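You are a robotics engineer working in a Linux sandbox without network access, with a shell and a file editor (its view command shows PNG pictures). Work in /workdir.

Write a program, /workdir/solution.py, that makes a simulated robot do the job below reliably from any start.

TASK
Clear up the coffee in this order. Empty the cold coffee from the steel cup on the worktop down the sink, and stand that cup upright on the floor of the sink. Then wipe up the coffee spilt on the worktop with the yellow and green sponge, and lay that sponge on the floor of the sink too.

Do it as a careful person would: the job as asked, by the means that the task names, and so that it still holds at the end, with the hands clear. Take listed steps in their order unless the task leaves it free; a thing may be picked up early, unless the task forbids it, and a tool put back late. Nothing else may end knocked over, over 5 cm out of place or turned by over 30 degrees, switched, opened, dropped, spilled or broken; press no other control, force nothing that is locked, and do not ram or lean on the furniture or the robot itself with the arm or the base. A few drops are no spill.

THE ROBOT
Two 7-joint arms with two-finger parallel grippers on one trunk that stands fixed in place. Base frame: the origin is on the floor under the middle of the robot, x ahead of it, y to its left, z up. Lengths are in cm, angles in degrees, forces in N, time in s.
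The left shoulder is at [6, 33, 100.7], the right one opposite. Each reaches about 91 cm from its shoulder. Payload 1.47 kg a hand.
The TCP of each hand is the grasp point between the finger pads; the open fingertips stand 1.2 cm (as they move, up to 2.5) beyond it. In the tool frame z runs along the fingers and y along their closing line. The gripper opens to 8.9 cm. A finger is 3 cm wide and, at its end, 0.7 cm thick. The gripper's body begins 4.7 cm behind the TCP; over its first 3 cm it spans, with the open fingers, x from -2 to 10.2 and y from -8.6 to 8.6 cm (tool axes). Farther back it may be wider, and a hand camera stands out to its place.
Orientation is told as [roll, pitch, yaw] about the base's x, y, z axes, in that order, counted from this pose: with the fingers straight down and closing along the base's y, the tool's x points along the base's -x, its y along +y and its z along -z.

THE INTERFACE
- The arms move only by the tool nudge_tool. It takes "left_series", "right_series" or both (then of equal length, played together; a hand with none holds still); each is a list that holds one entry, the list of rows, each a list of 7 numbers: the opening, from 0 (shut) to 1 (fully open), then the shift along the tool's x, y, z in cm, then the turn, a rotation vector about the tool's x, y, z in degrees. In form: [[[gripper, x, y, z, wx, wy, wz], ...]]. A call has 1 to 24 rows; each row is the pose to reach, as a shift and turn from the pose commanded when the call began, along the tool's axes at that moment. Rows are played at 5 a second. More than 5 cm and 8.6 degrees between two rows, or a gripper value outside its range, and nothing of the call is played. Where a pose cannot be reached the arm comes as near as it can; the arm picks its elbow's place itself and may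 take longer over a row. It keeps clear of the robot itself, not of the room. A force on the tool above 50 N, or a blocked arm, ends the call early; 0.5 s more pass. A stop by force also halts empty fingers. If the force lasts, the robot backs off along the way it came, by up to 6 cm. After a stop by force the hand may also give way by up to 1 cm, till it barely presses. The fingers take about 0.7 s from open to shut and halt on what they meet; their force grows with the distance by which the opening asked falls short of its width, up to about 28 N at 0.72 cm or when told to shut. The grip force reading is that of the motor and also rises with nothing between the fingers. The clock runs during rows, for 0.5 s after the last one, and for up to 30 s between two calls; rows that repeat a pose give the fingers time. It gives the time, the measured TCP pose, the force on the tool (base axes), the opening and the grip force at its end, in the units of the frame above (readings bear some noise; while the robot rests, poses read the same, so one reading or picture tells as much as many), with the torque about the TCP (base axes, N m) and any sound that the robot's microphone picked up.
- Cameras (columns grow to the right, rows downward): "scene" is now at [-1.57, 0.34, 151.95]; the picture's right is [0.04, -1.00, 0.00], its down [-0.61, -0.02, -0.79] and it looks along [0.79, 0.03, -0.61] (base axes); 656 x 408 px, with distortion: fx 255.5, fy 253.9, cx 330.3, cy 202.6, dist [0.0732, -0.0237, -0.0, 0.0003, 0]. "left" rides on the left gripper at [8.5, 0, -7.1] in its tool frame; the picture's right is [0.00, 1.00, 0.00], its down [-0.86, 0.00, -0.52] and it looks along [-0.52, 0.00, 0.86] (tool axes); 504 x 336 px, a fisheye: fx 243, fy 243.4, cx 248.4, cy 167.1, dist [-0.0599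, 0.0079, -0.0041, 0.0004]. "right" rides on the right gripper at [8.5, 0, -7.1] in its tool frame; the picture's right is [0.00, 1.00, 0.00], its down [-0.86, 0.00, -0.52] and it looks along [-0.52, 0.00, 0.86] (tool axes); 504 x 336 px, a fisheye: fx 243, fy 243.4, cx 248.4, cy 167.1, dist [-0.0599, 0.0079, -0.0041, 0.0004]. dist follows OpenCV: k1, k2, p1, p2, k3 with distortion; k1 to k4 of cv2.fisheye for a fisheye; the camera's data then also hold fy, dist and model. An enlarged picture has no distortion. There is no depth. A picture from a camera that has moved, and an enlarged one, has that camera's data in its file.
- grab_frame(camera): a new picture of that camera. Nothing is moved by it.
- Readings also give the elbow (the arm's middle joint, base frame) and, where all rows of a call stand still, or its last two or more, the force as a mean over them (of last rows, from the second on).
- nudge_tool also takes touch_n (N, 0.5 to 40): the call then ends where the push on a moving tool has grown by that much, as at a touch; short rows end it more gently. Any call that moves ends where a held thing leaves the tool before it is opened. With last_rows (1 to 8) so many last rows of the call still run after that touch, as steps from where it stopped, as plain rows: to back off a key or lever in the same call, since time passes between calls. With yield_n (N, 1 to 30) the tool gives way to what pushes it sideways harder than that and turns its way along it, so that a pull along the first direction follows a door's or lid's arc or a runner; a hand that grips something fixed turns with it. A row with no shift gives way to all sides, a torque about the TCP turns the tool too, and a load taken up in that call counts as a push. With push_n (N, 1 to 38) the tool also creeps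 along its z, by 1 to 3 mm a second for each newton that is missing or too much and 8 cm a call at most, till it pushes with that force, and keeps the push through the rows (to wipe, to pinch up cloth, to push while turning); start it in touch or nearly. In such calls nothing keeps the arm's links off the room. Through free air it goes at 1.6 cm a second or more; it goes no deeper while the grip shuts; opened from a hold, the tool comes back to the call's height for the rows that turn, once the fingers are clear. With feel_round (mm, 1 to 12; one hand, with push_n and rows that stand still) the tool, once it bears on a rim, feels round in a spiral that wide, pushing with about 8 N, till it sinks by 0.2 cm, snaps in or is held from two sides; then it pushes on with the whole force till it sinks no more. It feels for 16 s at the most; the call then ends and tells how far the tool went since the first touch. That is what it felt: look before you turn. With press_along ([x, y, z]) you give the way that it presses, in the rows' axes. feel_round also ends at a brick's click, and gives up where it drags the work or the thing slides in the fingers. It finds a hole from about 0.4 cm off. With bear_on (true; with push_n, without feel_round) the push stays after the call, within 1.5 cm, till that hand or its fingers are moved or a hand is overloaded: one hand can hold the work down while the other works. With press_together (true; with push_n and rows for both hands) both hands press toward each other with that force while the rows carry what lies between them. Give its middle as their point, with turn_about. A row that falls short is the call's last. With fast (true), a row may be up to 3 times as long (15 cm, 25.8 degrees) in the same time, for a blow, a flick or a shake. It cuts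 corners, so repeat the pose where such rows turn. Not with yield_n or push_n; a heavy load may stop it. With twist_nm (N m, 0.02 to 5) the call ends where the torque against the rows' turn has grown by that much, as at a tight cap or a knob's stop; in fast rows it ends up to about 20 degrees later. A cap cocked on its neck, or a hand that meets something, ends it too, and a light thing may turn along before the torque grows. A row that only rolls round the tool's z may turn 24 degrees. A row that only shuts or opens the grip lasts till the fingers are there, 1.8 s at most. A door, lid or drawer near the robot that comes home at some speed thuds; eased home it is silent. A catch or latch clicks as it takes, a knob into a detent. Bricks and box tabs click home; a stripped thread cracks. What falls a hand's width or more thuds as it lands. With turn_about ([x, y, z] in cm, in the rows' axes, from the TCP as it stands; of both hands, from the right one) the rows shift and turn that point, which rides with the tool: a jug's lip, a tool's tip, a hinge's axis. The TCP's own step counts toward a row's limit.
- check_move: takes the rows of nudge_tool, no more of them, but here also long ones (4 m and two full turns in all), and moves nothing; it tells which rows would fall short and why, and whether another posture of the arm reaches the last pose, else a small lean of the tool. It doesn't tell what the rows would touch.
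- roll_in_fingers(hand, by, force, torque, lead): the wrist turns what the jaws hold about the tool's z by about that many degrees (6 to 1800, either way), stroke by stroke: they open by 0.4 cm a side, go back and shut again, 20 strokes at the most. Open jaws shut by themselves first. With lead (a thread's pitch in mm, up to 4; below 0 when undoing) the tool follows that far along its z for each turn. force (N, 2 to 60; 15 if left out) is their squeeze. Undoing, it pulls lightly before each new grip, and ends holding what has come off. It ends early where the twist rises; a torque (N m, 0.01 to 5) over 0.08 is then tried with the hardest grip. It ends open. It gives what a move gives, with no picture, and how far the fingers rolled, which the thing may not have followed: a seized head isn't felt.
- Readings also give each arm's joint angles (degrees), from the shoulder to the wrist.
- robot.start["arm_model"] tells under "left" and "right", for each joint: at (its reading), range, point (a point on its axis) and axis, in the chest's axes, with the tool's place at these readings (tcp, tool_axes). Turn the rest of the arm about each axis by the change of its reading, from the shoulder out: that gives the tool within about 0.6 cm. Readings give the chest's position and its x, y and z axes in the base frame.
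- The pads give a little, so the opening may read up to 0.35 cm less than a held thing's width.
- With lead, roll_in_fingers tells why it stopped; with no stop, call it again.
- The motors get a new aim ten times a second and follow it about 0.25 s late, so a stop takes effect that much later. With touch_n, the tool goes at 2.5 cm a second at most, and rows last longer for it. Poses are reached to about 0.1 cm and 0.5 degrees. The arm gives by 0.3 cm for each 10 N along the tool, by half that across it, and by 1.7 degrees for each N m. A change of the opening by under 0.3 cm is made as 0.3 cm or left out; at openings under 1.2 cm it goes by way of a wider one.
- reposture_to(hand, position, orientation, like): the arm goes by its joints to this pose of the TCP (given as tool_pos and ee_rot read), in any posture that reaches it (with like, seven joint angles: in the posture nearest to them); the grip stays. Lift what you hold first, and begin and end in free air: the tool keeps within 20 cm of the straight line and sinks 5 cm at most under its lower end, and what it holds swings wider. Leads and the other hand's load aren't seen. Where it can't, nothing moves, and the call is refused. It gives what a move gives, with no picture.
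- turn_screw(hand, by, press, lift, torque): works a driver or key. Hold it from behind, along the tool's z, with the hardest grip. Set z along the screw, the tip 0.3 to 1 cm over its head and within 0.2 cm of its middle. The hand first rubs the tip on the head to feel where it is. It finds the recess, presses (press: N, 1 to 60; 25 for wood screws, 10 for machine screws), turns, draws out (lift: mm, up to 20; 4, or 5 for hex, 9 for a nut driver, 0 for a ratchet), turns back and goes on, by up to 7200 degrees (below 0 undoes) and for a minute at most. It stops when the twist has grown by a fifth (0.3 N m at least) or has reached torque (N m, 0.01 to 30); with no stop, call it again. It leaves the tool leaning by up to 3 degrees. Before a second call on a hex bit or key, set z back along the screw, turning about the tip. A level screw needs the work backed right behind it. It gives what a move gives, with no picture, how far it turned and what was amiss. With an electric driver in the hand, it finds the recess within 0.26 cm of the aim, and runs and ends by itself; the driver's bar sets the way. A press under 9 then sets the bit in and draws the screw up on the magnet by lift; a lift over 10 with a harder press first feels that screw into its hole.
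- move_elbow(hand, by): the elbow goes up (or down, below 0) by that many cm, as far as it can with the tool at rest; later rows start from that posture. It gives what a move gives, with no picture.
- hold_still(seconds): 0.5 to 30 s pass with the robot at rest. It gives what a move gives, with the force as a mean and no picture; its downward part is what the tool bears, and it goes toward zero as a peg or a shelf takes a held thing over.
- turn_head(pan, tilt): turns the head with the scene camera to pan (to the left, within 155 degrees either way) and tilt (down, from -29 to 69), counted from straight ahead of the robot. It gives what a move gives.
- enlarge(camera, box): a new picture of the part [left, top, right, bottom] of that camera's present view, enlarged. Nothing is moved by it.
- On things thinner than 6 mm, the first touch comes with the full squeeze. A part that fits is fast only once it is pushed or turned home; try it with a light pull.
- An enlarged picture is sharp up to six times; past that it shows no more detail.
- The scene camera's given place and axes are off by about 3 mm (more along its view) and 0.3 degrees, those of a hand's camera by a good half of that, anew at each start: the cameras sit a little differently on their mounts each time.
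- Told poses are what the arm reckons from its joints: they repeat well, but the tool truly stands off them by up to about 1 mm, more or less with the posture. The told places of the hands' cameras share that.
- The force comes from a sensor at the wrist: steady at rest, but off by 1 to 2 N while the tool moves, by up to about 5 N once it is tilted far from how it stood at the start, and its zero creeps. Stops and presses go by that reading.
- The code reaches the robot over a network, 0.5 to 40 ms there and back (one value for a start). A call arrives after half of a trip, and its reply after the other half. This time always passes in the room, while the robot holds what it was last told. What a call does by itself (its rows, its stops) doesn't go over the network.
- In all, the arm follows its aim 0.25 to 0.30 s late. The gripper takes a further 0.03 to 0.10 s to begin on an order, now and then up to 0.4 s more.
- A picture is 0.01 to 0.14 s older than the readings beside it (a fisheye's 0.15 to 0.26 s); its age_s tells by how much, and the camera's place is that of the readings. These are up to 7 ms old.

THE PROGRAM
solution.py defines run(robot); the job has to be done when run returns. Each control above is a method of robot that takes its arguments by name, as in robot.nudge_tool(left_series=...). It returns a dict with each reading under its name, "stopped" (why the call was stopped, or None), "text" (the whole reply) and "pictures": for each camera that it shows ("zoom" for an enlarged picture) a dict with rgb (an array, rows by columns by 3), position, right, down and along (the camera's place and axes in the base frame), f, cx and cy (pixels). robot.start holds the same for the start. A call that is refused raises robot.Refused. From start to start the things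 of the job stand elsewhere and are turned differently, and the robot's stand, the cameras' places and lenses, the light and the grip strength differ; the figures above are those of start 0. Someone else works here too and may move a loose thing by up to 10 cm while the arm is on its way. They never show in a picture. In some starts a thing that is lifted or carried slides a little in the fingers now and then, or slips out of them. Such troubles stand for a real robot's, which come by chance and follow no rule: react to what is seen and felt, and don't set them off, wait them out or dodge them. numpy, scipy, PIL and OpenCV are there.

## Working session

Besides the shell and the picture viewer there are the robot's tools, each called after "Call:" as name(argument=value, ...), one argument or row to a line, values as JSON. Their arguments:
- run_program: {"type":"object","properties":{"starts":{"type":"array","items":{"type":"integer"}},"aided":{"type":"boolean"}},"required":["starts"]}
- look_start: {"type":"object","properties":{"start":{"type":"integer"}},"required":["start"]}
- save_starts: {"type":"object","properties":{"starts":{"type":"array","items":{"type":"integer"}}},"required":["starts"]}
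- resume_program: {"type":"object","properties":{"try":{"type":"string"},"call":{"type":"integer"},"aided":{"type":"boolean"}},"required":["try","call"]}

Start 0 reads:
clock: 0.0
left_tool_pos: [37.4, 11.67, 118.32]
left_ee_rot: [0.0, 0.1, 0.0]
left_force: [0.0, 0.0, 0.0]
left_ft_torque: [0.0, 0.0, 0.0]
left_opening: 8.88
left_grip_force: 0.0
left_joint angles: [59.3, -16.0, -19.7, 96.4, -5.3, 98.7, -140.5]
left_elbow: [5.81, 36.7, 130.21]
right_tool_pos: [33.52, -20.45, 122.65]
right_ee_rot: [0.2, -0.3, 0.3]
right_force: [0.0, 0.0, 0.0]
right_ft_torque: [0.0, 0.0, 0.0]
right_opening: 8.88
right_grip_force: 0.0
right_joint angles: [76.0, -31.9, -29.2, 96.6, -16.1, 110.8, -135.7]
right_elbow: [5.68, -44.91, 128.01]
chest position: [0.01, -0.0, 100.68]
chest axes: [[1.0, -0.0002, 0.0], [0.0002, 1.0, 0.0], [0.0, 0.0, 1.0]]
head pan, tilt: [2.3, 37.9]
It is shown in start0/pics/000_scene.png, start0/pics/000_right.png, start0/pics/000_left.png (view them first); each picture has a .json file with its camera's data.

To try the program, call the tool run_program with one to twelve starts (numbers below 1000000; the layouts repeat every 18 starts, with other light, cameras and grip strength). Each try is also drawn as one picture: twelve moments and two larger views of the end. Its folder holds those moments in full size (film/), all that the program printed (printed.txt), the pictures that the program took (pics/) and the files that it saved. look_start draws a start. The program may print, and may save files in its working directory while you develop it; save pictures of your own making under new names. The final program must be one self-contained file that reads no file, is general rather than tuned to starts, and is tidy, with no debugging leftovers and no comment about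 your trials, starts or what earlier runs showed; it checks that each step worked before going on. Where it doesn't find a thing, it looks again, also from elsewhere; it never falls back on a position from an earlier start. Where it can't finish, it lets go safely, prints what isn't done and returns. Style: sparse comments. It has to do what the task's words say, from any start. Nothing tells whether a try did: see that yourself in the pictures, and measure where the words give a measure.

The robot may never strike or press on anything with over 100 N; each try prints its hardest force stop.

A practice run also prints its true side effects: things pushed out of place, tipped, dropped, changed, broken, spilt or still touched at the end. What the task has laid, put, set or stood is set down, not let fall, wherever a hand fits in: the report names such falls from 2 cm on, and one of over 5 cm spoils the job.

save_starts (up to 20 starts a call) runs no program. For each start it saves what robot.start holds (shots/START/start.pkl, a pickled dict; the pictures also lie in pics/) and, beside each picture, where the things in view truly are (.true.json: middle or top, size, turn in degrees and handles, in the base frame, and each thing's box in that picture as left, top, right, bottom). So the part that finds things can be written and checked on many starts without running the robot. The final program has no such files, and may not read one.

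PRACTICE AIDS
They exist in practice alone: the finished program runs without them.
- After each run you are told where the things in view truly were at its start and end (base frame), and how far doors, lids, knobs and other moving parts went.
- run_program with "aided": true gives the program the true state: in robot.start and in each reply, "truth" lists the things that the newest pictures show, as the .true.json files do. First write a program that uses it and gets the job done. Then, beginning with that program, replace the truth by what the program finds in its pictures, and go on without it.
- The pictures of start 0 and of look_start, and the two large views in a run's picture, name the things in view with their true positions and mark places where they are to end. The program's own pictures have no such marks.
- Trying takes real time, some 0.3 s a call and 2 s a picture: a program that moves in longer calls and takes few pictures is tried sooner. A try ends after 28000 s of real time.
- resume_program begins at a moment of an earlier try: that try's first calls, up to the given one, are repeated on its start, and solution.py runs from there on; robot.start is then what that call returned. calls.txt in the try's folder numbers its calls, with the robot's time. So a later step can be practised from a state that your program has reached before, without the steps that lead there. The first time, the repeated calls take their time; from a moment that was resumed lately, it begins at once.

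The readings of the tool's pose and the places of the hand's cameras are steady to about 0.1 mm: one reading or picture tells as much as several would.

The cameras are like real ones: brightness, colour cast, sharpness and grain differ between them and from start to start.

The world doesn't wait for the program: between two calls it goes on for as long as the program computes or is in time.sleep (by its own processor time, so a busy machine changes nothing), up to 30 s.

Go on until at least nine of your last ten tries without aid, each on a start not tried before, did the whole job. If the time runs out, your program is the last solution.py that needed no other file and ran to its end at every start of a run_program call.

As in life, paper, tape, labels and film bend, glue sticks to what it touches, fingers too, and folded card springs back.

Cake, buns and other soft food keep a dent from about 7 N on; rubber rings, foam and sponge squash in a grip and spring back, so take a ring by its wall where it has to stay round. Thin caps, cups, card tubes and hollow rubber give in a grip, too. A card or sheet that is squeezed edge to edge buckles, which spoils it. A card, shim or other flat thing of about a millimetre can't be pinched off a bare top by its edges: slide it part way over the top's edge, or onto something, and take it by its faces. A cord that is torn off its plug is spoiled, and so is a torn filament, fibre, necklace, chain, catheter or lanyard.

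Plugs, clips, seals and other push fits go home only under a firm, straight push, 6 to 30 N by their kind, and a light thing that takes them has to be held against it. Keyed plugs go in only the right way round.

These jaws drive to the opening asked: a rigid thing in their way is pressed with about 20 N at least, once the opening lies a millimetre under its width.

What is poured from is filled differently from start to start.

```bash
cd /workdir; ls -laR . | head -50; cat start0/pics/*.json; nproc; free -g; python3 -c "import numpy, scipy, cv2, PIL; print(numpy.__version__, scipy.__version__, cv2.__version__, PIL.__version__)"; python3 --version
```

```text
.:
total 16
drwxr-xr-x  4 agent agent 4096 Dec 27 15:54 .
drwxr-xr-x 22 root  root  4096 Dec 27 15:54 ..
drwxr-xr-x  2 agent agent 4096 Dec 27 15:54 pics
drwxr-xr-x  3 agent agent 4096 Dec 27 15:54 start0

./pics:
total 8
drwxr-xr-x 2 agent agent 4096 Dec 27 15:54 .
drwxr-xr-x 4 agent agent 4096 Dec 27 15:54 ..

./start0:
total 12
drwxr-xr-x 3 agent agent 4096 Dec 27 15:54 .
drwxr-xr-x 4 agent agent 4096 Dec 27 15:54 ..
drwxr-xr-x 2 agent agent 4096 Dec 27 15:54 pics

./start0/pics:
total 888
drwxr-xr-x 2 agent agent   4096 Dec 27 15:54 .
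drwxr-xr-x 3 agent agent   4096 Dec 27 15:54 ..
-rw-r--r-- 1 agent agent    268 Jan  1  1970 000_left.json
-rw-r--r-- 1 agent agent 259748 Jan  1  1970 000_left.png
-rw-r--r-- 1 agent agent    270 Jan  1  1970 000_right.json
-rw-r--r-- 1 agent agent 268096 Jan  1  1970 000_right.png
-rw-r--r-- 1 agent agent    270 Jan  1  1970 000_scene.json
-rw-r--r-- 1 agent agent 355487 Jan  1  1970 000_scene.png
{"position": [28.84, 11.68, 125.35], "right": [-0.0022, 1.0, -0.001], "down": [0.857, 0.0025, 0.5153], "along": [0.5153, 0.0003, -0.857], "f": 243.0, "cx": 248.4, "cy": 167.1, "fy": 243.4, "dist": [-0.0599, 0.0079, -0.0041, 0.0004], "model": "fisheye", "age_s": 0.251}{"position": [24.98, -20.45, 129.75], "right": [-0.007, 1.0, 0.0032], "down": [0.8539, 0.0043, 0.5205], "along": [0.5204, 0.0064, -0.8539], "f": 243.0, "cx": 248.4, "cy": 167.1, "fy": 243.4, "dist": [-0.0599, 0.0079, -0.0041, 0.0004], "model": "fisheye", "age_s": 0.201}{"position": [-1.57, 0.34, 151.95], "right": [0.0391, -0.9992, 0.0], "down": [-0.6133, -0.024, -0.7895], "along": [0.7888, 0.0309, -0.6138], "f": 255.5, "cx": 330.3, "cy": 202.6, "fy": 253.9, "dist": [0.0732, -0.0237, -0.0, 0.0003, 0], "model": "radial", "age_s": 0.099}2
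               total        used        free      shared  buff/cache   available
Mem:               3           0           3           0           0           3
Swap:              0           0           0
2.3.5 1.16.1 4.12.0 12.3.0
Python 3.13.15
```

View /workdir/start0/pics/000_scene.png

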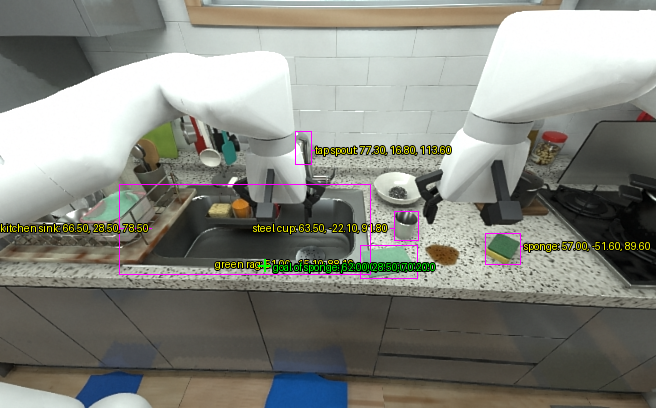

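View /workdir/start0/pics/000_right.png

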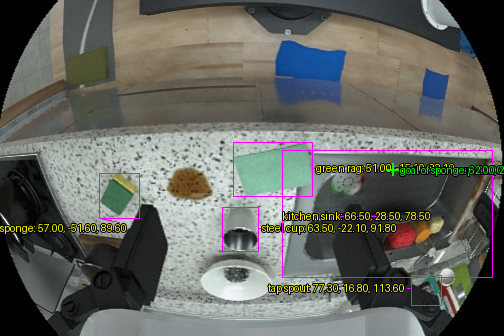

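View /workdir/start0/pics/000_left.png

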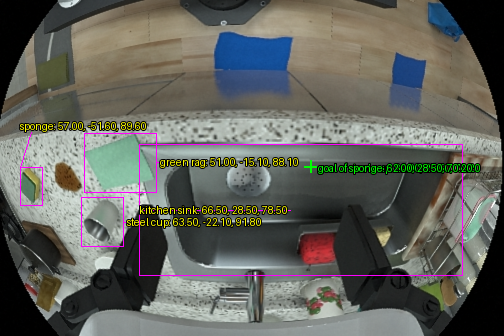

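Call:
save_starts(
  starts=[0,1,2,3,4,5,6,7,8,9,10,11,12,13,14,15,16,17],
)

```text
shots/0: start.pkl, pics/000_scene.true.json, pics/000_right.true.json, pics/000_left.true.json
shots/1: start.pkl, pics/000_scene.true.json, pics/000_right.true.json, pics/000_left.true.json
shots/2: start.pkl, pics/000_scene.true.json, pics/000_right.true.json, pics/000_left.true.json
shots/3: start.pkl, pics/000_scene.true.json, pics/000_right.true.json, pics/000_left.true.json
shots/4: start.pkl, pics/000_scene.true.json, pics/000_right.true.json, pics/000_left.true.json
shots/5: start.pkl, pics/000_scene.true.json, pics/000_right.true.json, pics/000_left.true.json
shots/6: start.pkl, pics/000_scene.true.json, pics/000_right.true.json, pics/000_left.true.json
shots/7: start.pkl, pics/000_scene.true.json, pics/000_right.true.json, pics/000_left.true.json
shots/8: start.pkl, pics/000_scene.true.json, pics/000_right.true.json, pics/000_left.true.json
shots/9: start.pkl, pics/000_scene.true.json, pics/000_right.true.json, pics/000_left.true.json
shots/10: start.pkl, pics/000_scene.true.json, pics/000_right.true.json, pics/000_left.true.json
shots/11: start.pkl, pics/000_scene.true.json, pics/000_right.true.json, pics/000_left.true.json
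shots/12: start.pkl, pics/000_scene.true.json, pics/000_right.true.json, pics/000_left.true.json
shots/13: start.pkl, pics/000_scene.true.json, pics/000_right.true.json, pics/000_left.true.json
shots/14: start.pkl, pics/000_scene.true.json, pics/000_right.true.json, pics/000_left.true.json
shots/15: start.pkl, pics/000_scene.true.json, pics/000_right.true.json, pics/000_left.true.json
shots/16: start.pkl, pics/000_scene.true.json, pics/000_right.true.json, pics/000_left.true.json
shots/17: start.pkl, pics/000_scene.true.json, pics/000_right.true.json, pics/000_left.true.json
```

```bash
cd /workdir; ls -R shots/0; cat shots/0/pics/*.true.json; python3 -c "
import pickle
s=pickle.load(open('shots/0/start.pkl','rb'))
for k,v in s.items():
    if k=='pictures':
        for c,p in v.items(): print(c,{a:(b if a!='rgb' else b.shape) for a,b in p.items()})
    else: print(k,':',v)
"
```

```text
shots/0:
pics
start.pkl

shots/0/pics:
000_left.json
000_left.png
000_left.true.json
000_right.json
000_right.png
000_right.true.json
000_scene.json
000_scene.png
000_scene.true.json
{"time_s": 0.0, "things": [{"name": "steel cup", "centre": [63.5, -22.1, 91.8], "size": [7.4, 7.4, 7.5], "yaw": 107.0, "tilt": 0, "foot_top_z": [88.0, 95.5], "box": [81, 197, 123, 246]}, {"name": "kitchen sink", "centre": [66.5, 28.5, 78.5], "size": [68.0, 33.0, 19.0], "yaw": -90.0, "tilt": 0, "foot_top_z": [69.0, 88.0], "box": [139, 144, 462, 275]}, {"name": "kitchen sink", "top": [62.0, 28.5, 70.2], "size": [54.0, 20.0], "yaw": -90.0}, {"name": "sponge", "centre": [57.0, -51.6, 89.6], "corners": [[62.3, -52.5, 89.7], [55.7, -46.4, 90.9], [51.7, -50.8, 88.3], [58.2, -56.9, 88.3]], "top_z": 91.2, "box": [20, 167, 42, 205]}, {"name": "green rag", "centre": [51.0, -15.1, 88.1], "corners": [[57.5, -21.1, 88.1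], [54.1, -6.9, 88.1], [44.5, -9.1, 88.1], [47.8, -23.4, 88.1]], "top_z": 88.6, "own_corners": [[44.5, -9.1, 88.1], [47.8, -23.4, 88.1], [57.5, -21.1, 88.1], [54.1, -6.9, 88.1]], "lies_open": 1.0, "box": [84, 133, 156, 192]}, {"name": "tap spout", "centre": [77.3, 16.8, 113.6], "handles": [[77.2, 16.8, 116.5]], "moves": "turns", "axis": [0.0, 0.0, 1.0], "pivot": [86.5, 13.3, 103.2], "now": 0.0, "shut_open": [-35.0, 70.0]}]}{"time_s": 0.0, "things": [{"name": "steel cup", "centre": [63.5, -22.1, 91.8], "size": [7.4, 7.4, 7.5], "yaw": 107.0, "tilt": 0, "foot_top_z": [88.0, 95.5], "box": [222, 207, 258, 251]}, {"name": "kitchen sink", "centre": [66.5, 28.5, 78.5], "size": [68.0, 33.0, 19.0], "yaw": -90.0, "tilt": 0, "foot_top_z": [69.0, 88.0], "box": [282, 150, 492, 277]}, {"name": "kitchen sink", "top": [62.0, 28.5, 70.2], "size": [54.0, 20.0], "yaw": -90.0}, {"name": "sponge", "centre": [57.0, -51.6, 89.6], "corners": [[62.3, -52.5, 89.7], [55.7, -46.4, 90.9], [51.7, -50.8, 88.3], [58.2, -56.9, 88.3]], "top_z": 91.2, "box": [99, 173, 139, 218]}, {"name": "green rag", "centre": [51.0, -15.1, 88.1], "corners": [[57.5, -21.1, 88.1], [54.1, -6.9, 88.1], [44.5, -9.1, 88.1], [47.8, -23.4, 88.1]], "top_z": 88.6, "own_corners": [[44.5, -9.1, 88.1], [47.8, -23.4, 88.1], [57.5, -21.1, 88.1], [54.1, -6.9, 88.1]], "lies_open": 1.0, "box": [233, 142, 312, 196]}, {"name": "tap spout", "centre": [77.3, 16.8, 113.6], "handles": [[77.2, 16.8, 116.5]], "moves": "turns", "axis": [0.0, 0.0, 1.0], "pivot": [86.5, 13.3, 103.2], "now": 0.0, "shut_open": [-35.0, 70.0], "box": [411, 275, 441, 305]}]}{"time_s": 0.0, "things": [{"name": "steel cup", "centre": [63.5, -22.1, 91.8], "size": [7.4, 7.4, 7.5], "yaw": 107.0, "tilt": 0, "foot_top_z": [88.0, 95.5], "box": [394, 211, 418, 240]}, {"name": "kitchen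 sink", "centre": [66.5, 28.5, 78.5], "size": [68.0, 33.0, 19.0], "yaw": -90.0, "tilt": 0, "foot_top_z": [69.0, 88.0], "box": [119, 184, 370, 274]}, {"name": "kitchen sink", "top": [62.0, 28.5, 70.2], "size": [54.0, 20.0], "yaw": -90.0}, {"name": "sponge", "centre": [57.0, -51.6, 89.6], "corners": [[62.3, -52.5, 89.7], [55.7, -46.4, 90.9], [51.7, -50.8, 88.3], [58.2, -56.9, 88.3]], "top_z": 91.2, "box": [485, 233, 520, 264]}, {"name": "green rag", "centre": [51.0, -15.1, 88.1], "corners": [[57.5, -21.1, 88.1], [54.1, -6.9, 88.1], [44.5, -9.1, 88.1], [47.8, -23.4, 88.1]], "top_z": 88.6, "own_corners": [[44.5, -9.1, 88.1], [47.8, -23.4, 88.1], [57.5, -21.1, 88.1], [54.1, -6.9, 88.1]], "lies_open": 1.0, "box": [360, 245, 417, 278]}, {"name": "tap spout", "centre": [77.3, 16.8, 113.6], "handles": [[77.2, 16.8, 116.5]], "moves": "turns", "axis": [0.0, 0.0, 1.0], "pivot": [86.5, 13.3, 103.2], "now": 0.0, "shut_open": [-35.0, 70.0], "box": [295, 131, 311, 164]}]}stopped : None
text : clock: 0.0
left_tool_pos: [37.4, 11.67, 118.32]
left_ee_rot: [0.0, 0.1, 0.0]
left_force: [0.0, 0.0, 0.0]
left_ft_torque: [0.0, 0.0, 0.0]
left_opening: 8.88
left_grip_force: 0.0
left_joint angles: [59.3, -16.0, -19.7, 96.4, -5.3, 98.7, -140.5]
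left_elbow: [5.81, 36.7, 130.21]
right_tool_pos: [33.52, -20.45, 122.65]
right_ee_rot: [0.2, -0.3, 0.3]
right_force: [0.0, 0.0, 0.0]
right_ft_torque: [0.0, 0.0, 0.0]
right_opening: 8.88
right_grip_force: 0.0
right_joint angles: [76.0, -31.9, -29.2, 96.6, -16.1, 110.8, -135.7]
right_elbow: [5.68, -44.91, 128.01]
chest position: [0.01, -0.0, 100.68]
chest axes: [[1.0, -0.0002, 0.0], [0.0002, 1.0, 0.0], [0.0, 0.0, 1.0]]
head pan, tilt: [2.3, 37.9]
clock : 0.0
left_tool_pos : [37.4, 11.67, 118.32]
left_ee_rot : [0.0, 0.1, 0.0]
left_force : [0.0, 0.0, 0.0]
left_ft_torque : [0.0, 0.0, 0.0]
left_opening : 8.88
left_grip_force : 0.0
left_joint angles : [59.3, -16.0, -19.7, 96.4, -5.3, 98.7, -140.5]
left_elbow : [5.81, 36.7, 130.21]
right_tool_pos : [33.52, -20.45, 122.65]
right_ee_rot : [0.2, -0.3, 0.3]
right_force : [0.0, 0.0, 0.0]
right_ft_torque : [0.0, 0.0, 0.0]
right_opening : 8.88
right_grip_force : 0.0
right_joint angles : [76.0, -31.9, -29.2, 96.6, -16.1, 110.8, -135.7]
right_elbow : [5.68, -44.91, 128.01]
chest position : [0.01, -0.0, 100.68]
chest axes : [[1.0, -0.0002, 0.0], [0.0002, 1.0, 0.0], [0.0, 0.0, 1.0]]
head pan, tilt : [2.3, 37.9]
scene {'position': array([ -1.57,   0.34, 151.95]), 'right': array([ 0.0391, -0.9992,  0.    ]), 'down': array([-0.6133, -0.024 , -0.7895]), 'along': array([ 0.7888,  0.0309, -0.6138]), 'f': 255.5, 'cx': 330.3, 'cy': 202.6, 'fy': 253.9, 'dist': array([ 0.0732, -0.0237, -0.    ,  0.0003,  0.    ]), 'model': 'radial', 'age_s': 0.099, 'rgb': (408, 656, 3)}
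right {'position': array([ 24.98, -20.45, 129.75]), 'right': array([-0.007 ,  1.    ,  0.0032]), 'down': array([0.8539, 0.0043, 0.5205]), 'along': array([ 0.5204,  0.0064, -0.8539]), 'f': 243.0, 'cx': 248.4, 'cy': 167.1, 'fy': 243.4, 'dist': array([-0.0599,  0.0079, -0.0041,  0.0004]), 'model': 'fisheye', 'age_s': 0.201, 'rgb': (336, 504, 3)}
left {'position': array([ 28.84,  11.68, 125.35]), 'right': array([-0.0022,  1.    , -0.001 ]), 'down': array([0.857 , 0.0025, 0.5153]), 'along': array([ 5.153e-01,  3.000e-04, -8.570e-01]), 'f': 243.0, 'cx': 248.4, 'cy': 167.1, 'fy': 243.4, 'dist': array([-0.0599,  0.0079, -0.0041,  0.0004]), 'model': 'fisheye', 'age_s': 0.251, 'rgb': (336, 504, 3)}
arm_model : {'left': {'at': [59.27, -15.97, -19.73, 96.41, -5.3, 98.65, -140.5], 'range': [[-175.0, 175.0], [-116.0, 118.0], [-175.0, 175.0], [-3.0, 181.0], [-175.0, 175.0], [-95.0, 178.0], [-175.0, 175.0]], 'point': [[6.0, 33.0, 0.0], [6.0, 33.0, 0.0], [1.88, 39.93, 28.17], [5.83, 36.75, 29.53], [31.55, 16.54, 42.29], [31.55, 16.54, 42.29], [37.41, 11.7, 32.59]], 'axis': [[0.0, 0.0, -1.0], [0.8596, 0.511, 0.0], [0.1406, -0.2365, -0.9614], [0.6433, 0.76, -0.0929], [-0.7636, 0.628, -0.15], [0.6354, 0.7722, -0.0015], [0.0013, 0.0009, 1.0]], 'slides': [False, False, False, False, False, False, False], 'tcp': [37.39, 11.69, 17.61], 'tool_axes': [[-1.0, -0.0009, 0.0013], [-0.0009, 1.0, -0.0009], [-0.0013, -0.0009, -1.0]]}, 'right': {'at': [75.97, -31.93, -29.22, 96.6, -16.14, 110.82, -135.73], 'range': [[-175.0, 175.0], [-116.0, 118.0], [-175.0, 175.0], [-3.0, 181.0], [-175.0, 175.0], [-95.0, 178.0], [-175.0, 175.0]], 'point': [[6.0, -33.0, 0.0], [6.0, -33.0, 0.0], [2.24, -48.03, 24.87], [5.67, -44.88, 27.29], [27.99, -25.86, 46.6], [27.99, -25.86, 46.6], [33.45, -20.48, 36.94]], 'axis': [[0.0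, 0.0, 1.0], [-0.9702, 0.2424, 0.0], [-0.1282, -0.5131, 0.8487], [-0.7463, 0.6135, 0.2582], [0.6635, 0.6553, 0.361], [-0.7024, 0.7118, -0.0011], [0.005, 0.0034, -1.0]], 'slides': [False, False, False, False, False, False, False], 'tcp': [33.53, -20.43, 21.96], 'tool_axes': [[-1.0, -0.006, -0.005], [-0.006, 1.0, 0.0033], [0.005, 0.0034, -1.0]]}}
```

```bash
cd /workdir; mkdir -p v; python3 -c "
import cv2, numpy as np
for part in range(3):
    ims=[cv2.imread(f'shots/{i}/pics/000_scene.png') for i in range(part*6,part*6+6)]
    print([i.shape for i in ims])
    for k,im in enumerate(ims): cv2.putText(im,str(part*6+k),(10,30),0,1,(0,0,255),2)
    cv2.imwrite(f'v/scenes{part}.png',np.vstack([np.hstack(ims[i*2:i*2+2]) for i in range(3)]))
"
```

```text
[(408, 656, 3), (408, 656, 3), (408, 656, 3), (408, 656, 3), (408, 656, 3), (408, 656, 3)]
[(408, 656, 3), (408, 656, 3), (408, 656, 3), (408, 656, 3), (408, 656, 3), (408, 656, 3)]
[(408, 656, 3), (408, 656, 3), (408, 656, 3), (408, 656, 3), (408, 656, 3), (408, 656, 3)]
```

View /workdir/v/scenes0.png

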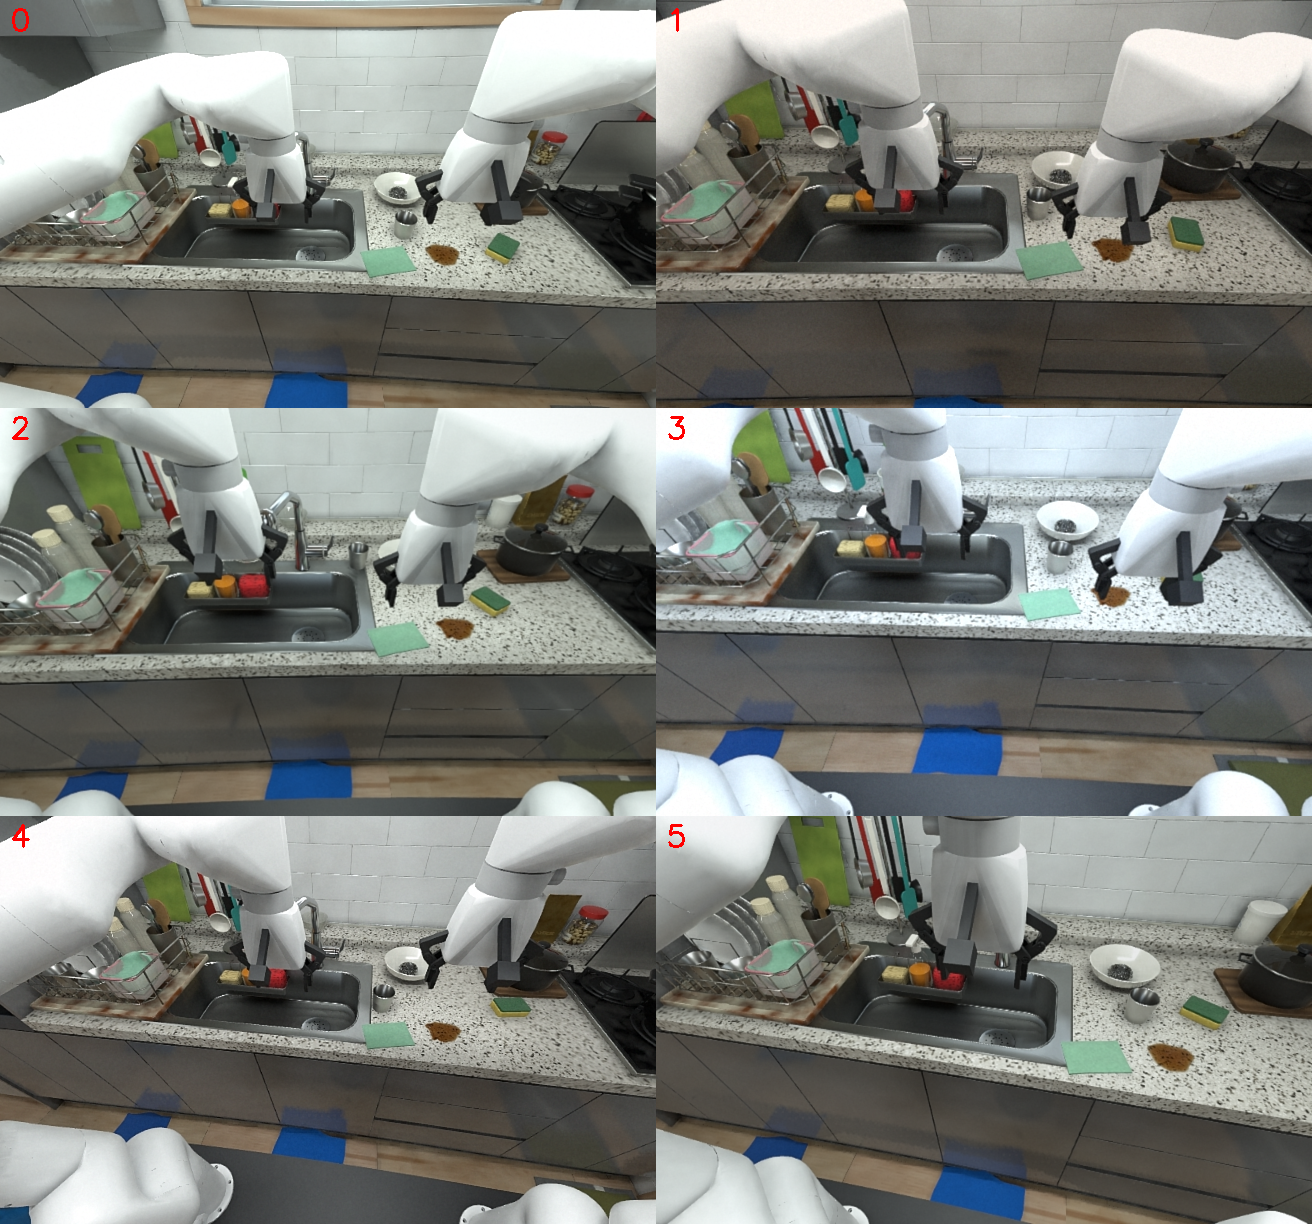

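View /workdir/v/scenes1.png

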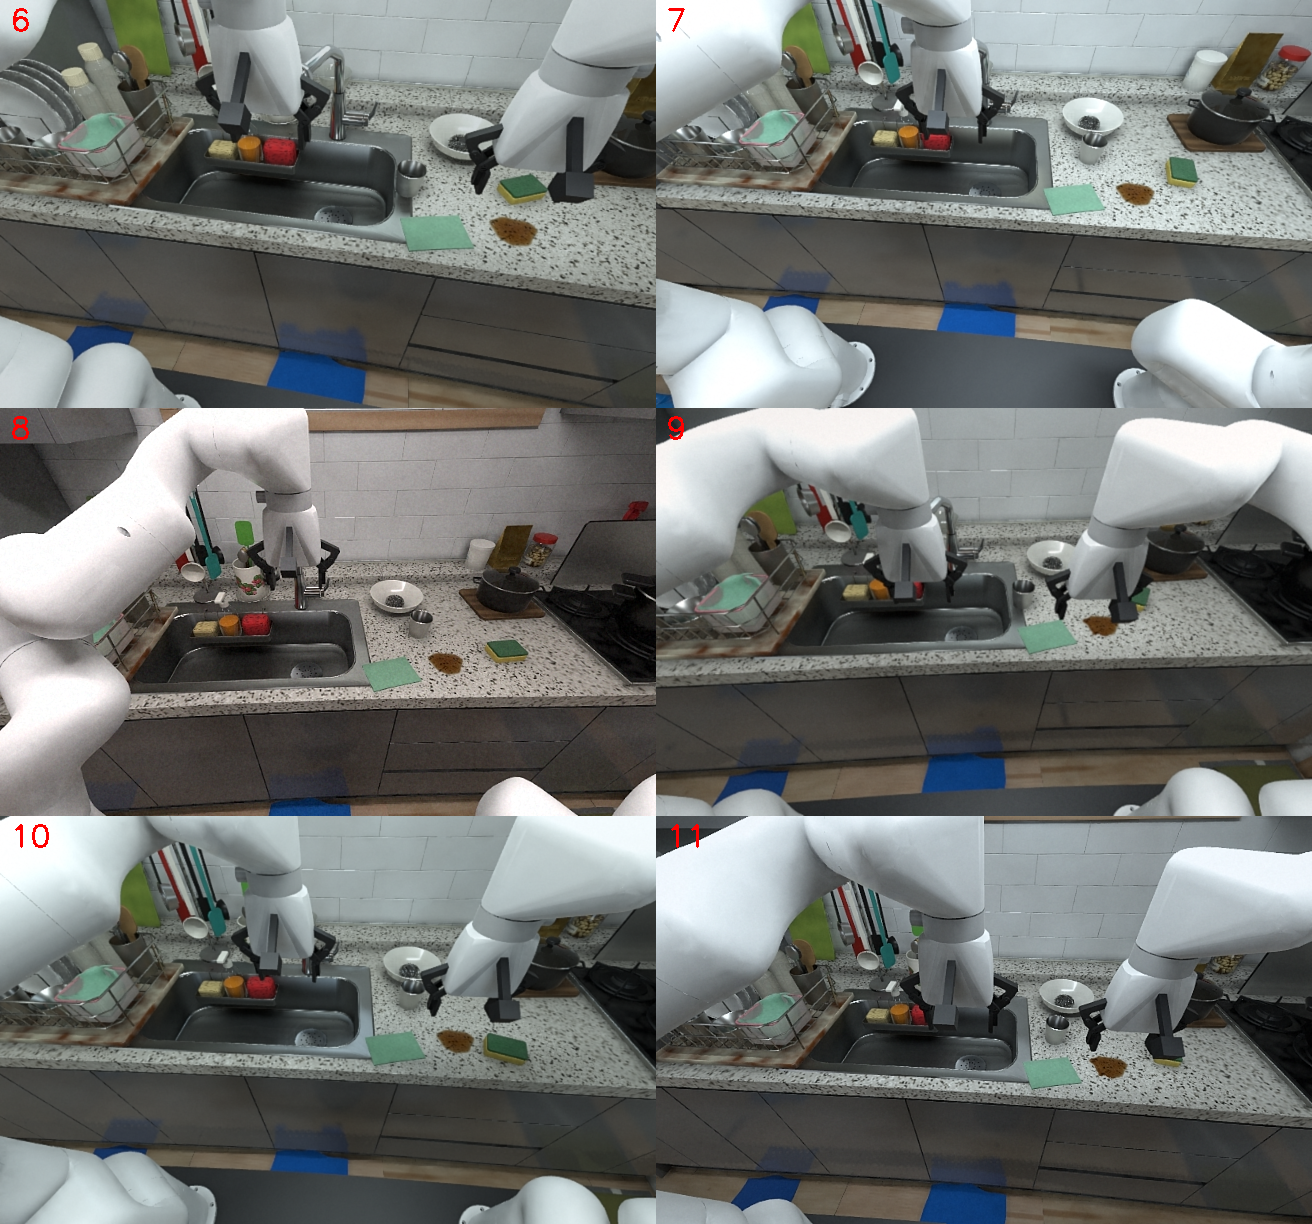

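View /workdir/v/scenes2.png

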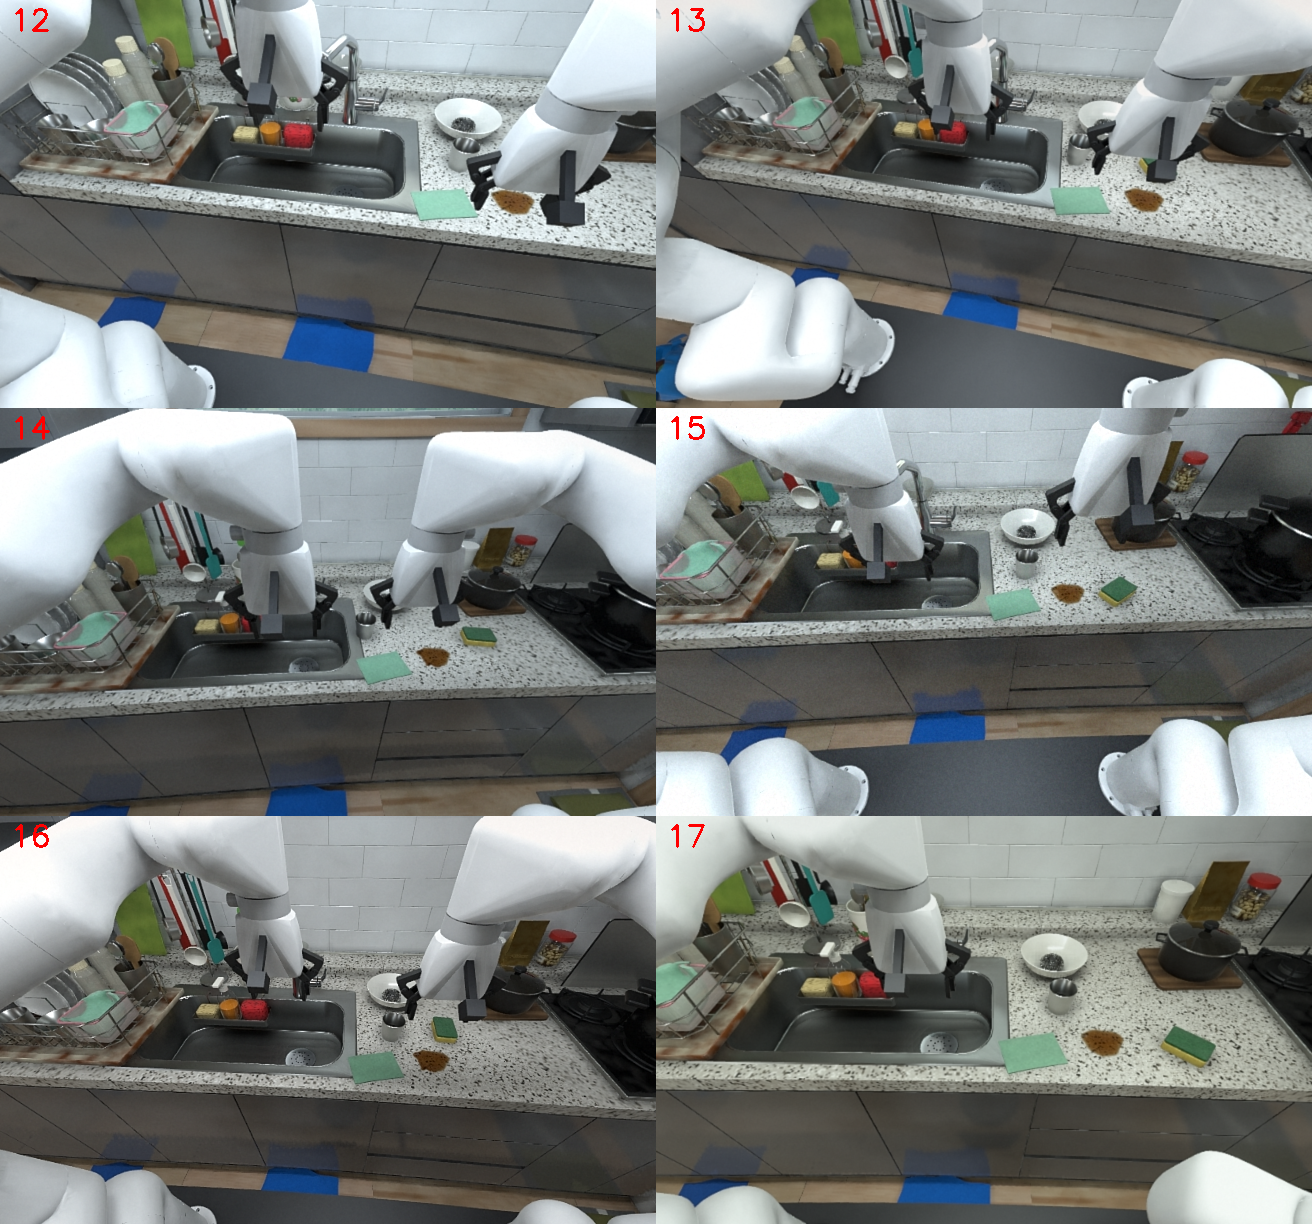

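```bash
cd /workdir; python3 -c "
import pickle, json
for i in range(18):
    s=pickle.load(open(f'shots/{i}/start.pkl','rb'))
    T={}
    for c in ['scene','left','right']:
        for t in json.load(open(f'shots/{i}/pics/000_{c}.true.json'))['things']:
            T[t['name']+('_top' if 'top' in t else '')]=t
    print(i,'chest',s['chest position'],'head',s['head pan, tilt'],'L',s['left_tool_pos'],'R',s['right_tool_pos'], 'cam', s['pictures']['scene']['position'])
    for k,t in T.items():
        print('    ',k,{a:b for a,b in t.items() if a in ('centre','top','size','yaw','top_z','pivot','now')})
"
```

```text
0 chest [0.01, -0.0, 100.68] head [2.3, 37.9] L [37.4, 11.67, 118.32] R [33.52, -20.45, 122.65] cam [ -1.57   0.34 151.95]
     steel cup {'centre': [63.5, -22.1, 91.8], 'size': [7.4, 7.4, 7.5], 'yaw': 107.0}
     kitchen sink {'centre': [66.5, 28.5, 78.5], 'size': [68.0, 33.0, 19.0], 'yaw': -90.0}
     kitchen sink_top {'top': [62.0, 28.5, 70.2], 'size': [54.0, 20.0], 'yaw': -90.0}
     sponge {'centre': [57.0, -51.6, 89.6], 'top_z': 91.2}
     green rag {'centre': [51.0, -15.1, 88.1], 'top_z': 88.6}
     tap spout {'centre': [77.3, 16.8, 113.6], 'pivot': [86.5, 13.3, 103.2], 'now': 0.0}
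1 chest [0.0, -0.02, 100.72] head [0.7, 39.9] L [37.05, 12.6, 118.89] R [34.96, -17.77, 115.59] cam [-1.6900e+00  1.0000e-01  1.5164e+02]
     steel cup {'centre': [68.8, -14.2, 91.8], 'size': [7.4, 7.4, 7.5], 'yaw': 113.0}
     kitchen sink {'centre': [66.5, 28.5, 78.5], 'size': [68.0, 33.0, 19.0], 'yaw': -90.0}
     kitchen sink_top {'top': [62.0, 28.5, 70.2], 'size': [54.0, 20.0], 'yaw': -90.0}
     sponge {'centre': [59.4, -52.5, 89.6], 'top_z': 91.2}
     green rag {'centre': [51.0, -15.1, 88.1], 'top_z': 88.6}
     tap spout {'centre': [77.3, 16.8, 113.6], 'pivot': [86.5, 13.3, 103.2], 'now': 0.0}
2 chest [0.0, -0.0, 100.68] head [-1.1, 44.1] L [36.62, 13.77, 121.65] R [35.53, -16.47, 117.55] cam [ -2.    -0.16 151.03]
     steel cup {'centre': [87.1, -11.9, 91.8], 'size': [7.4, 7.4, 7.5], 'yaw': 139.0}
     kitchen sink {'centre': [66.5, 23.5, 78.5], 'size': [68.0, 33.0, 19.0], 'yaw': -90.0}
     kitchen sink_top {'top': [62.0, 23.5, 70.2], 'size': [54.0, 20.0], 'yaw': -90.0}
     sponge {'centre': [64.7, -50.6, 89.6], 'top_z': 91.2}
     green rag {'centre': [51.0, -20.1, 88.1], 'top_z': 88.6}
     tap spout {'centre': [77.3, 11.8, 113.6], 'pivot': [86.5, 8.3, 103.2], 'now': 0.0}
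3 chest [-0.0, 0.0, 100.68] head [2.0, 48.3] L [37.9, 9.87, 120.0] R [32.72, -21.45, 116.92] cam [ -2.35   0.28 150.44]
     steel cup {'centre': [71.1, -19.0, 91.8], 'size': [7.4, 7.4, 7.5], 'yaw': 40.0}
     kitchen sink {'centre': [71.5, 28.5, 78.5], 'size': [68.0, 33.0, 19.0], 'yaw': -90.0}
     sponge {'centre': [66.9, -53.3, 89.6], 'top_z': 91.2}
     green rag {'centre': [56.0, -15.1, 88.1], 'top_z': 88.6}
4 chest [-0.02, 0.01, 100.71] head [7.6, 46.9] L [35.95, 15.62, 119.3] R [35.39, -16.63, 122.75] cam [ -2.29   1.06 150.63]
     steel cup {'centre': [63.8, -8.2, 91.8], 'size': [7.4, 7.4, 7.5], 'yaw': 136.0}
     kitchen sink {'centre': [66.5, 33.5, 78.5], 'size': [68.0, 33.0, 19.0], 'yaw': -90.0}
     kitchen sink_top {'top': [62.0, 33.5, 70.2], 'size': [54.0, 20.0], 'yaw': -90.0}
     sponge {'centre': [67.4, -50.6, 89.6], 'top_z': 91.2}
     green rag {'centre': [51.0, -10.1, 88.1], 'top_z': 88.6}
     tap spout {'centre': [77.3, 21.8, 113.6], 'pivot': [86.5, 18.3, 103.2], 'now': 0.0}
5 chest [0.01, -0.0, 100.72] head [11.1, 45.2] L [30.8, 8.73, 125.74] R [32.63, -62.93, 119.15] cam [ -2.23   1.56 150.88]
     steel cup {'centre': [67.8, -26.7, 91.8], 'size': [7.4, 7.4, 7.5], 'yaw': 179.0}
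     kitchen sink {'centre': [66.5, 28.5, 78.5], 'size': [68.0, 33.0, 19.0], 'yaw': -90.0}
     kitchen sink_top {'top': [62.0, 28.5, 70.2], 'size': [54.0, 20.0], 'yaw': -90.0}
     sponge {'centre': [71.3, -43.9, 89.6], 'top_z': 91.2}
6 chest [-0.01, 0.0, 100.7] head [9.3, 46.4] L [35.62, 16.25, 123.25] R [34.71, -18.13, 119.35] cam [ -2.29   1.29 150.71]
     steel cup {'centre': [64.8, -8.5, 91.8], 'size': [7.4, 7.4, 7.5], 'yaw': 0.0}
     kitchen sink {'centre': [66.5, 28.5, 78.5], 'size': [68.0, 33.0, 19.0], 'yaw': -90.0}
     kitchen sink_top {'top': [62.0, 28.5, 70.2], 'size': [54.0, 20.0], 'yaw': -90.0}
     sponge {'centre': [68.1, -37.1, 89.6], 'top_z': 91.2}
     green rag {'centre': [51.0, -15.1, 88.1], 'top_z': 88.6}
     tap spout {'centre': [77.3, 16.8, 113.6], 'pivot': [86.5, 13.3, 103.2], 'now': 0.0}
7 chest [0.0, 0.01, 100.71] head [4.6, 50.9] L [37.98, 9.54, 119.49] R [30.23, -64.91, 116.09] cam [ -2.52   0.61 149.99]
     steel cup {'centre': [69.0, -26.8, 91.8], 'size': [7.4, 7.4, 7.5], 'yaw': -155.0}
     kitchen sink {'centre': [66.5, 23.5, 78.5], 'size': [68.0, 33.0, 19.0], 'yaw': -90.0}
     kitchen sink_top {'top': [62.0, 23.5, 70.2], 'size': [54.0, 20.0], 'yaw': -90.0}
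     sponge {'centre': [63.1, -52.3, 89.6], 'top_z': 91.2}
     tap spout {'centre': [77.3, 11.8, 113.6], 'pivot': [86.5, 8.3, 103.2], 'now': 0.0}
8 chest [-0.0, 0.02, 100.72] head [-2.0, 37.5] L [46.0, 4.92, 123.81] R [22.94, -56.93, 123.98] cam [ -1.54  -0.3  152.01]
     steel cup {'centre': [68.6, -33.3, 91.8], 'size': [7.4, 7.4, 7.5], 'yaw': 26.0}
     kitchen sink {'centre': [66.5, 23.5, 78.5], 'size': [68.0, 33.0, 19.0], 'yaw': -90.0}
     kitchen sink_top {'top': [62.0, 23.5, 70.2], 'size': [54.0, 20.0], 'yaw': -90.0}
     sponge {'centre': [57.8, -57.3, 89.6], 'top_z': 91.2}
     tap spout {'centre': [77.3, 11.8, 113.6], 'pivot': [86.5, 8.3, 103.2], 'now': 0.0}
     green rag {'centre': [51.0, -20.1, 88.1], 'top_z': 88.6}
9 chest [-0.02, 0.0, 100.7] head [-2.6, 44.2] L [37.88, 9.99, 117.14] R [33.66, -20.02, 115.93] cam [ -2.01  -0.36 151.01]
     steel cup {'centre': [65.6, -14.7, 91.8], 'size': [7.4, 7.4, 7.5], 'yaw': 12.0}
     kitchen sink {'centre': [66.5, 23.5, 78.5], 'size': [68.0, 33.0, 19.0], 'yaw': -90.0}
     kitchen sink_top {'top': [62.0, 23.5, 70.2], 'size': [54.0, 20.0], 'yaw': -90.0}
     sponge {'centre': [65.5, -52.1, 89.6], 'top_z': 91.2}
     green rag {'centre': [51.0, -20.1, 88.1], 'top_z': 88.6}
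     tap spout {'centre': [77.3, 11.8, 113.6], 'pivot': [86.5, 8.3, 103.2], 'now': 0.0}
10 chest [0.0, 0.01, 100.7] head [3.2, 46.8] L [37.69, 10.35, 120.38] R [33.26, -20.65, 117.18] cam [ -2.23   0.45 150.65]
     steel cup {'centre': [64.7, -21.6, 91.8], 'size': [7.4, 7.4, 7.5], 'yaw': 79.0}
     kitchen sink {'centre': [61.5, 28.5, 78.5], 'size': [68.0, 33.0, 19.0], 'yaw': -90.0}
     kitchen sink_top {'top': [57.0, 28.5, 70.2], 'size': [54.0, 20.0], 'yaw': -90.0}
     sponge {'centre': [46.4, -44.7, 89.6], 'top_z': 91.2}
     green rag {'centre': [46.0, -15.1, 88.1], 'top_z': 88.6}
     tap spout {'centre': [72.3, 16.8, 113.6], 'pivot': [81.5, 13.3, 103.2], 'now': 0.0}
11 chest [-0.0, 0.0, 100.72] head [4.1, 40.0] L [31.32, 6.81, 123.68] R [33.34, -20.56, 118.71] cam [ -1.72   0.62 151.63]
     steel cup {'centre': [65.7, -17.8, 91.8], 'size': [7.4, 7.4, 7.5], 'yaw': 147.0}
     kitchen sink {'centre': [66.5, 28.5, 78.5], 'size': [68.0, 33.0, 19.0], 'yaw': -90.0}
     kitchen sink_top {'top': [62.0, 28.5, 70.2], 'size': [54.0, 20.0], 'yaw': -90.0}
     sponge {'centre': [61.3, -50.8, 89.6], 'top_z': 91.2}
     green rag {'centre': [51.0, -15.1, 88.1], 'top_z': 88.6}
12 chest [0.01, 0.02, 100.69] head [8.4, 48.5] L [36.84, 13.02, 124.31] R [32.8, -21.42, 115.1] cam [ -2.44   1.14 150.42]
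     steel cup {'centre': [72.5, -25.9, 91.8], 'size': [7.4, 7.4, 7.5], 'yaw': 117.0}
     kitchen sink {'centre': [71.5, 23.5, 78.5], 'size': [68.0, 33.0, 19.0], 'yaw': -90.0}
     kitchen sink_top {'top': [67.0, 23.5, 70.2], 'size': [54.0, 20.0], 'yaw': -90.0}
     sponge {'centre': [76.7, -48.3, 89.6], 'top_z': 91.2}
     green rag {'centre': [56.0, -20.1, 88.1], 'top_z': 88.6}
13 chest [0.0, -0.0, 100.7] head [11.2, 51.5] L [36.79, 13.43, 119.82] R [35.74, -16.08, 115.96] cam [ -2.78   1.47 150.01]
     steel cup {'centre': [68.7, -14.3, 91.8], 'size': [7.4, 7.4, 7.5], 'yaw': -135.0}
     kitchen sink {'centre': [66.5, 28.5, 78.5], 'size': [68.0, 33.0, 19.0], 'yaw': -90.0}
     kitchen sink_top {'top': [62.0, 28.5, 70.2], 'size': [54.0, 20.0], 'yaw': -90.0}
     sponge {'centre': [67.2, -38.1, 89.6], 'top_z': 91.2}
     green rag {'centre': [51.0, -15.1, 88.1], 'top_z': 88.6}
     tap spout {'centre': [77.3, 16.8, 113.6], 'pivot': [86.5, 13.3, 103.2], 'now': 0.0}
14 chest [0.02, -0.02, 100.71] head [-2.8, 37.8] L [31.65, 5.34, 123.16] R [34.91, -17.82, 121.36] cam [ -1.56  -0.43 151.96]
     steel cup {'centre': [66.5, -16.5, 91.8], 'size': [7.4, 7.4, 7.5], 'yaw': 15.0}
     kitchen sink {'centre': [66.5, 23.5, 78.5], 'size': [68.0, 33.0, 19.0], 'yaw': -90.0}
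     kitchen sink_top {'top': [62.0, 23.5, 70.2], 'size': [54.0, 20.0], 'yaw': -90.0}
     sponge {'centre': [62.0, -55.4, 89.6], 'top_z': 91.2}
     green rag {'centre': [51.0, -20.1, 88.1], 'top_z': 88.6}
15 chest [-0.0, 0.01, 100.69] head [-2.5, 50.6] L [36.49, 14.36, 115.26] R [34.48, -18.58, 123.93] cam [ -2.57  -0.33 150.12]
     steel cup {'centre': [64.4, -15.6, 91.8], 'size': [7.4, 7.4, 7.5], 'yaw': -146.0}
     kitchen sink {'centre': [66.5, 33.5, 78.5], 'size': [68.0, 33.0, 19.0], 'yaw': -90.0}
     kitchen sink_top {'top': [62.0, 33.5, 70.2], 'size': [54.0, 20.0], 'yaw': -90.0}
     sponge {'centre': [53.3, -42.5, 89.6], 'top_z': 91.2}
     green rag {'centre': [51.0, -10.1, 88.1], 'top_z': 88.6}
     tap spout {'centre': [77.3, 21.8, 113.6], 'pivot': [86.5, 18.3, 103.2], 'now': 0.0}
16 chest [0.01, 0.01, 100.69] head [3.8, 42.7] L [37.08, 12.55, 122.36] R [35.12, -17.27, 120.23] cam [ -1.91   0.55 151.23]
     steel cup {'centre': [59.7, -16.4, 91.8], 'size': [7.4, 7.4, 7.5], 'yaw': 95.0}
     kitchen sink {'centre': [61.5, 33.5, 78.5], 'size': [68.0, 33.0, 19.0], 'yaw': -90.0}
     kitchen sink_top {'top': [57.0, 33.5, 70.2], 'size': [54.0, 20.0], 'yaw': -90.0}
     sponge {'centre': [62.3, -34.3, 89.6], 'top_z': 91.2}
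     green rag {'centre': [46.0, -10.1, 88.1], 'top_z': 88.6}
     tap spout {'centre': [72.3, 21.8, 113.6], 'pivot': [81.5, 18.3, 103.2], 'now': 0.0}
17 chest [0.02, 0.0, 100.71] head [1.4, 47.0] L [37.25, 11.92, 116.58] R [34.32, -61.32, 120.03] cam [ -2.24   0.2  150.62]
     steel cup {'centre': [61.9, -18.8, 91.8], 'size': [7.4, 7.4, 7.5], 'yaw': -98.0}
     kitchen sink {'centre': [61.5, 33.5, 78.5], 'size': [68.0, 33.0, 19.0], 'yaw': -90.0}
     kitchen sink_top {'top': [57.0, 33.5, 70.2], 'size': [54.0, 20.0], 'yaw': -90.0}
     sponge {'centre': [47.7, -47.1, 89.6], 'top_z': 91.2}
     tap spout {'centre': [72.3, 21.8, 113.6], 'pivot': [81.5, 18.3, 103.2], 'now': 0.0}
     green rag {'centre': [46.0, -10.1, 88.1], 'top_z': 88.6}
     pressure cooker lid {'centre': [55.5, -93.5, 109.9], 'size': [31.0, 22.8, 7.0], 'yaw': -125.0}
     pressure cooker {'centre': [55.5, -93.5, 100.0], 'size': [31.0, 20.9, 12.5], 'yaw': -125.0}
```

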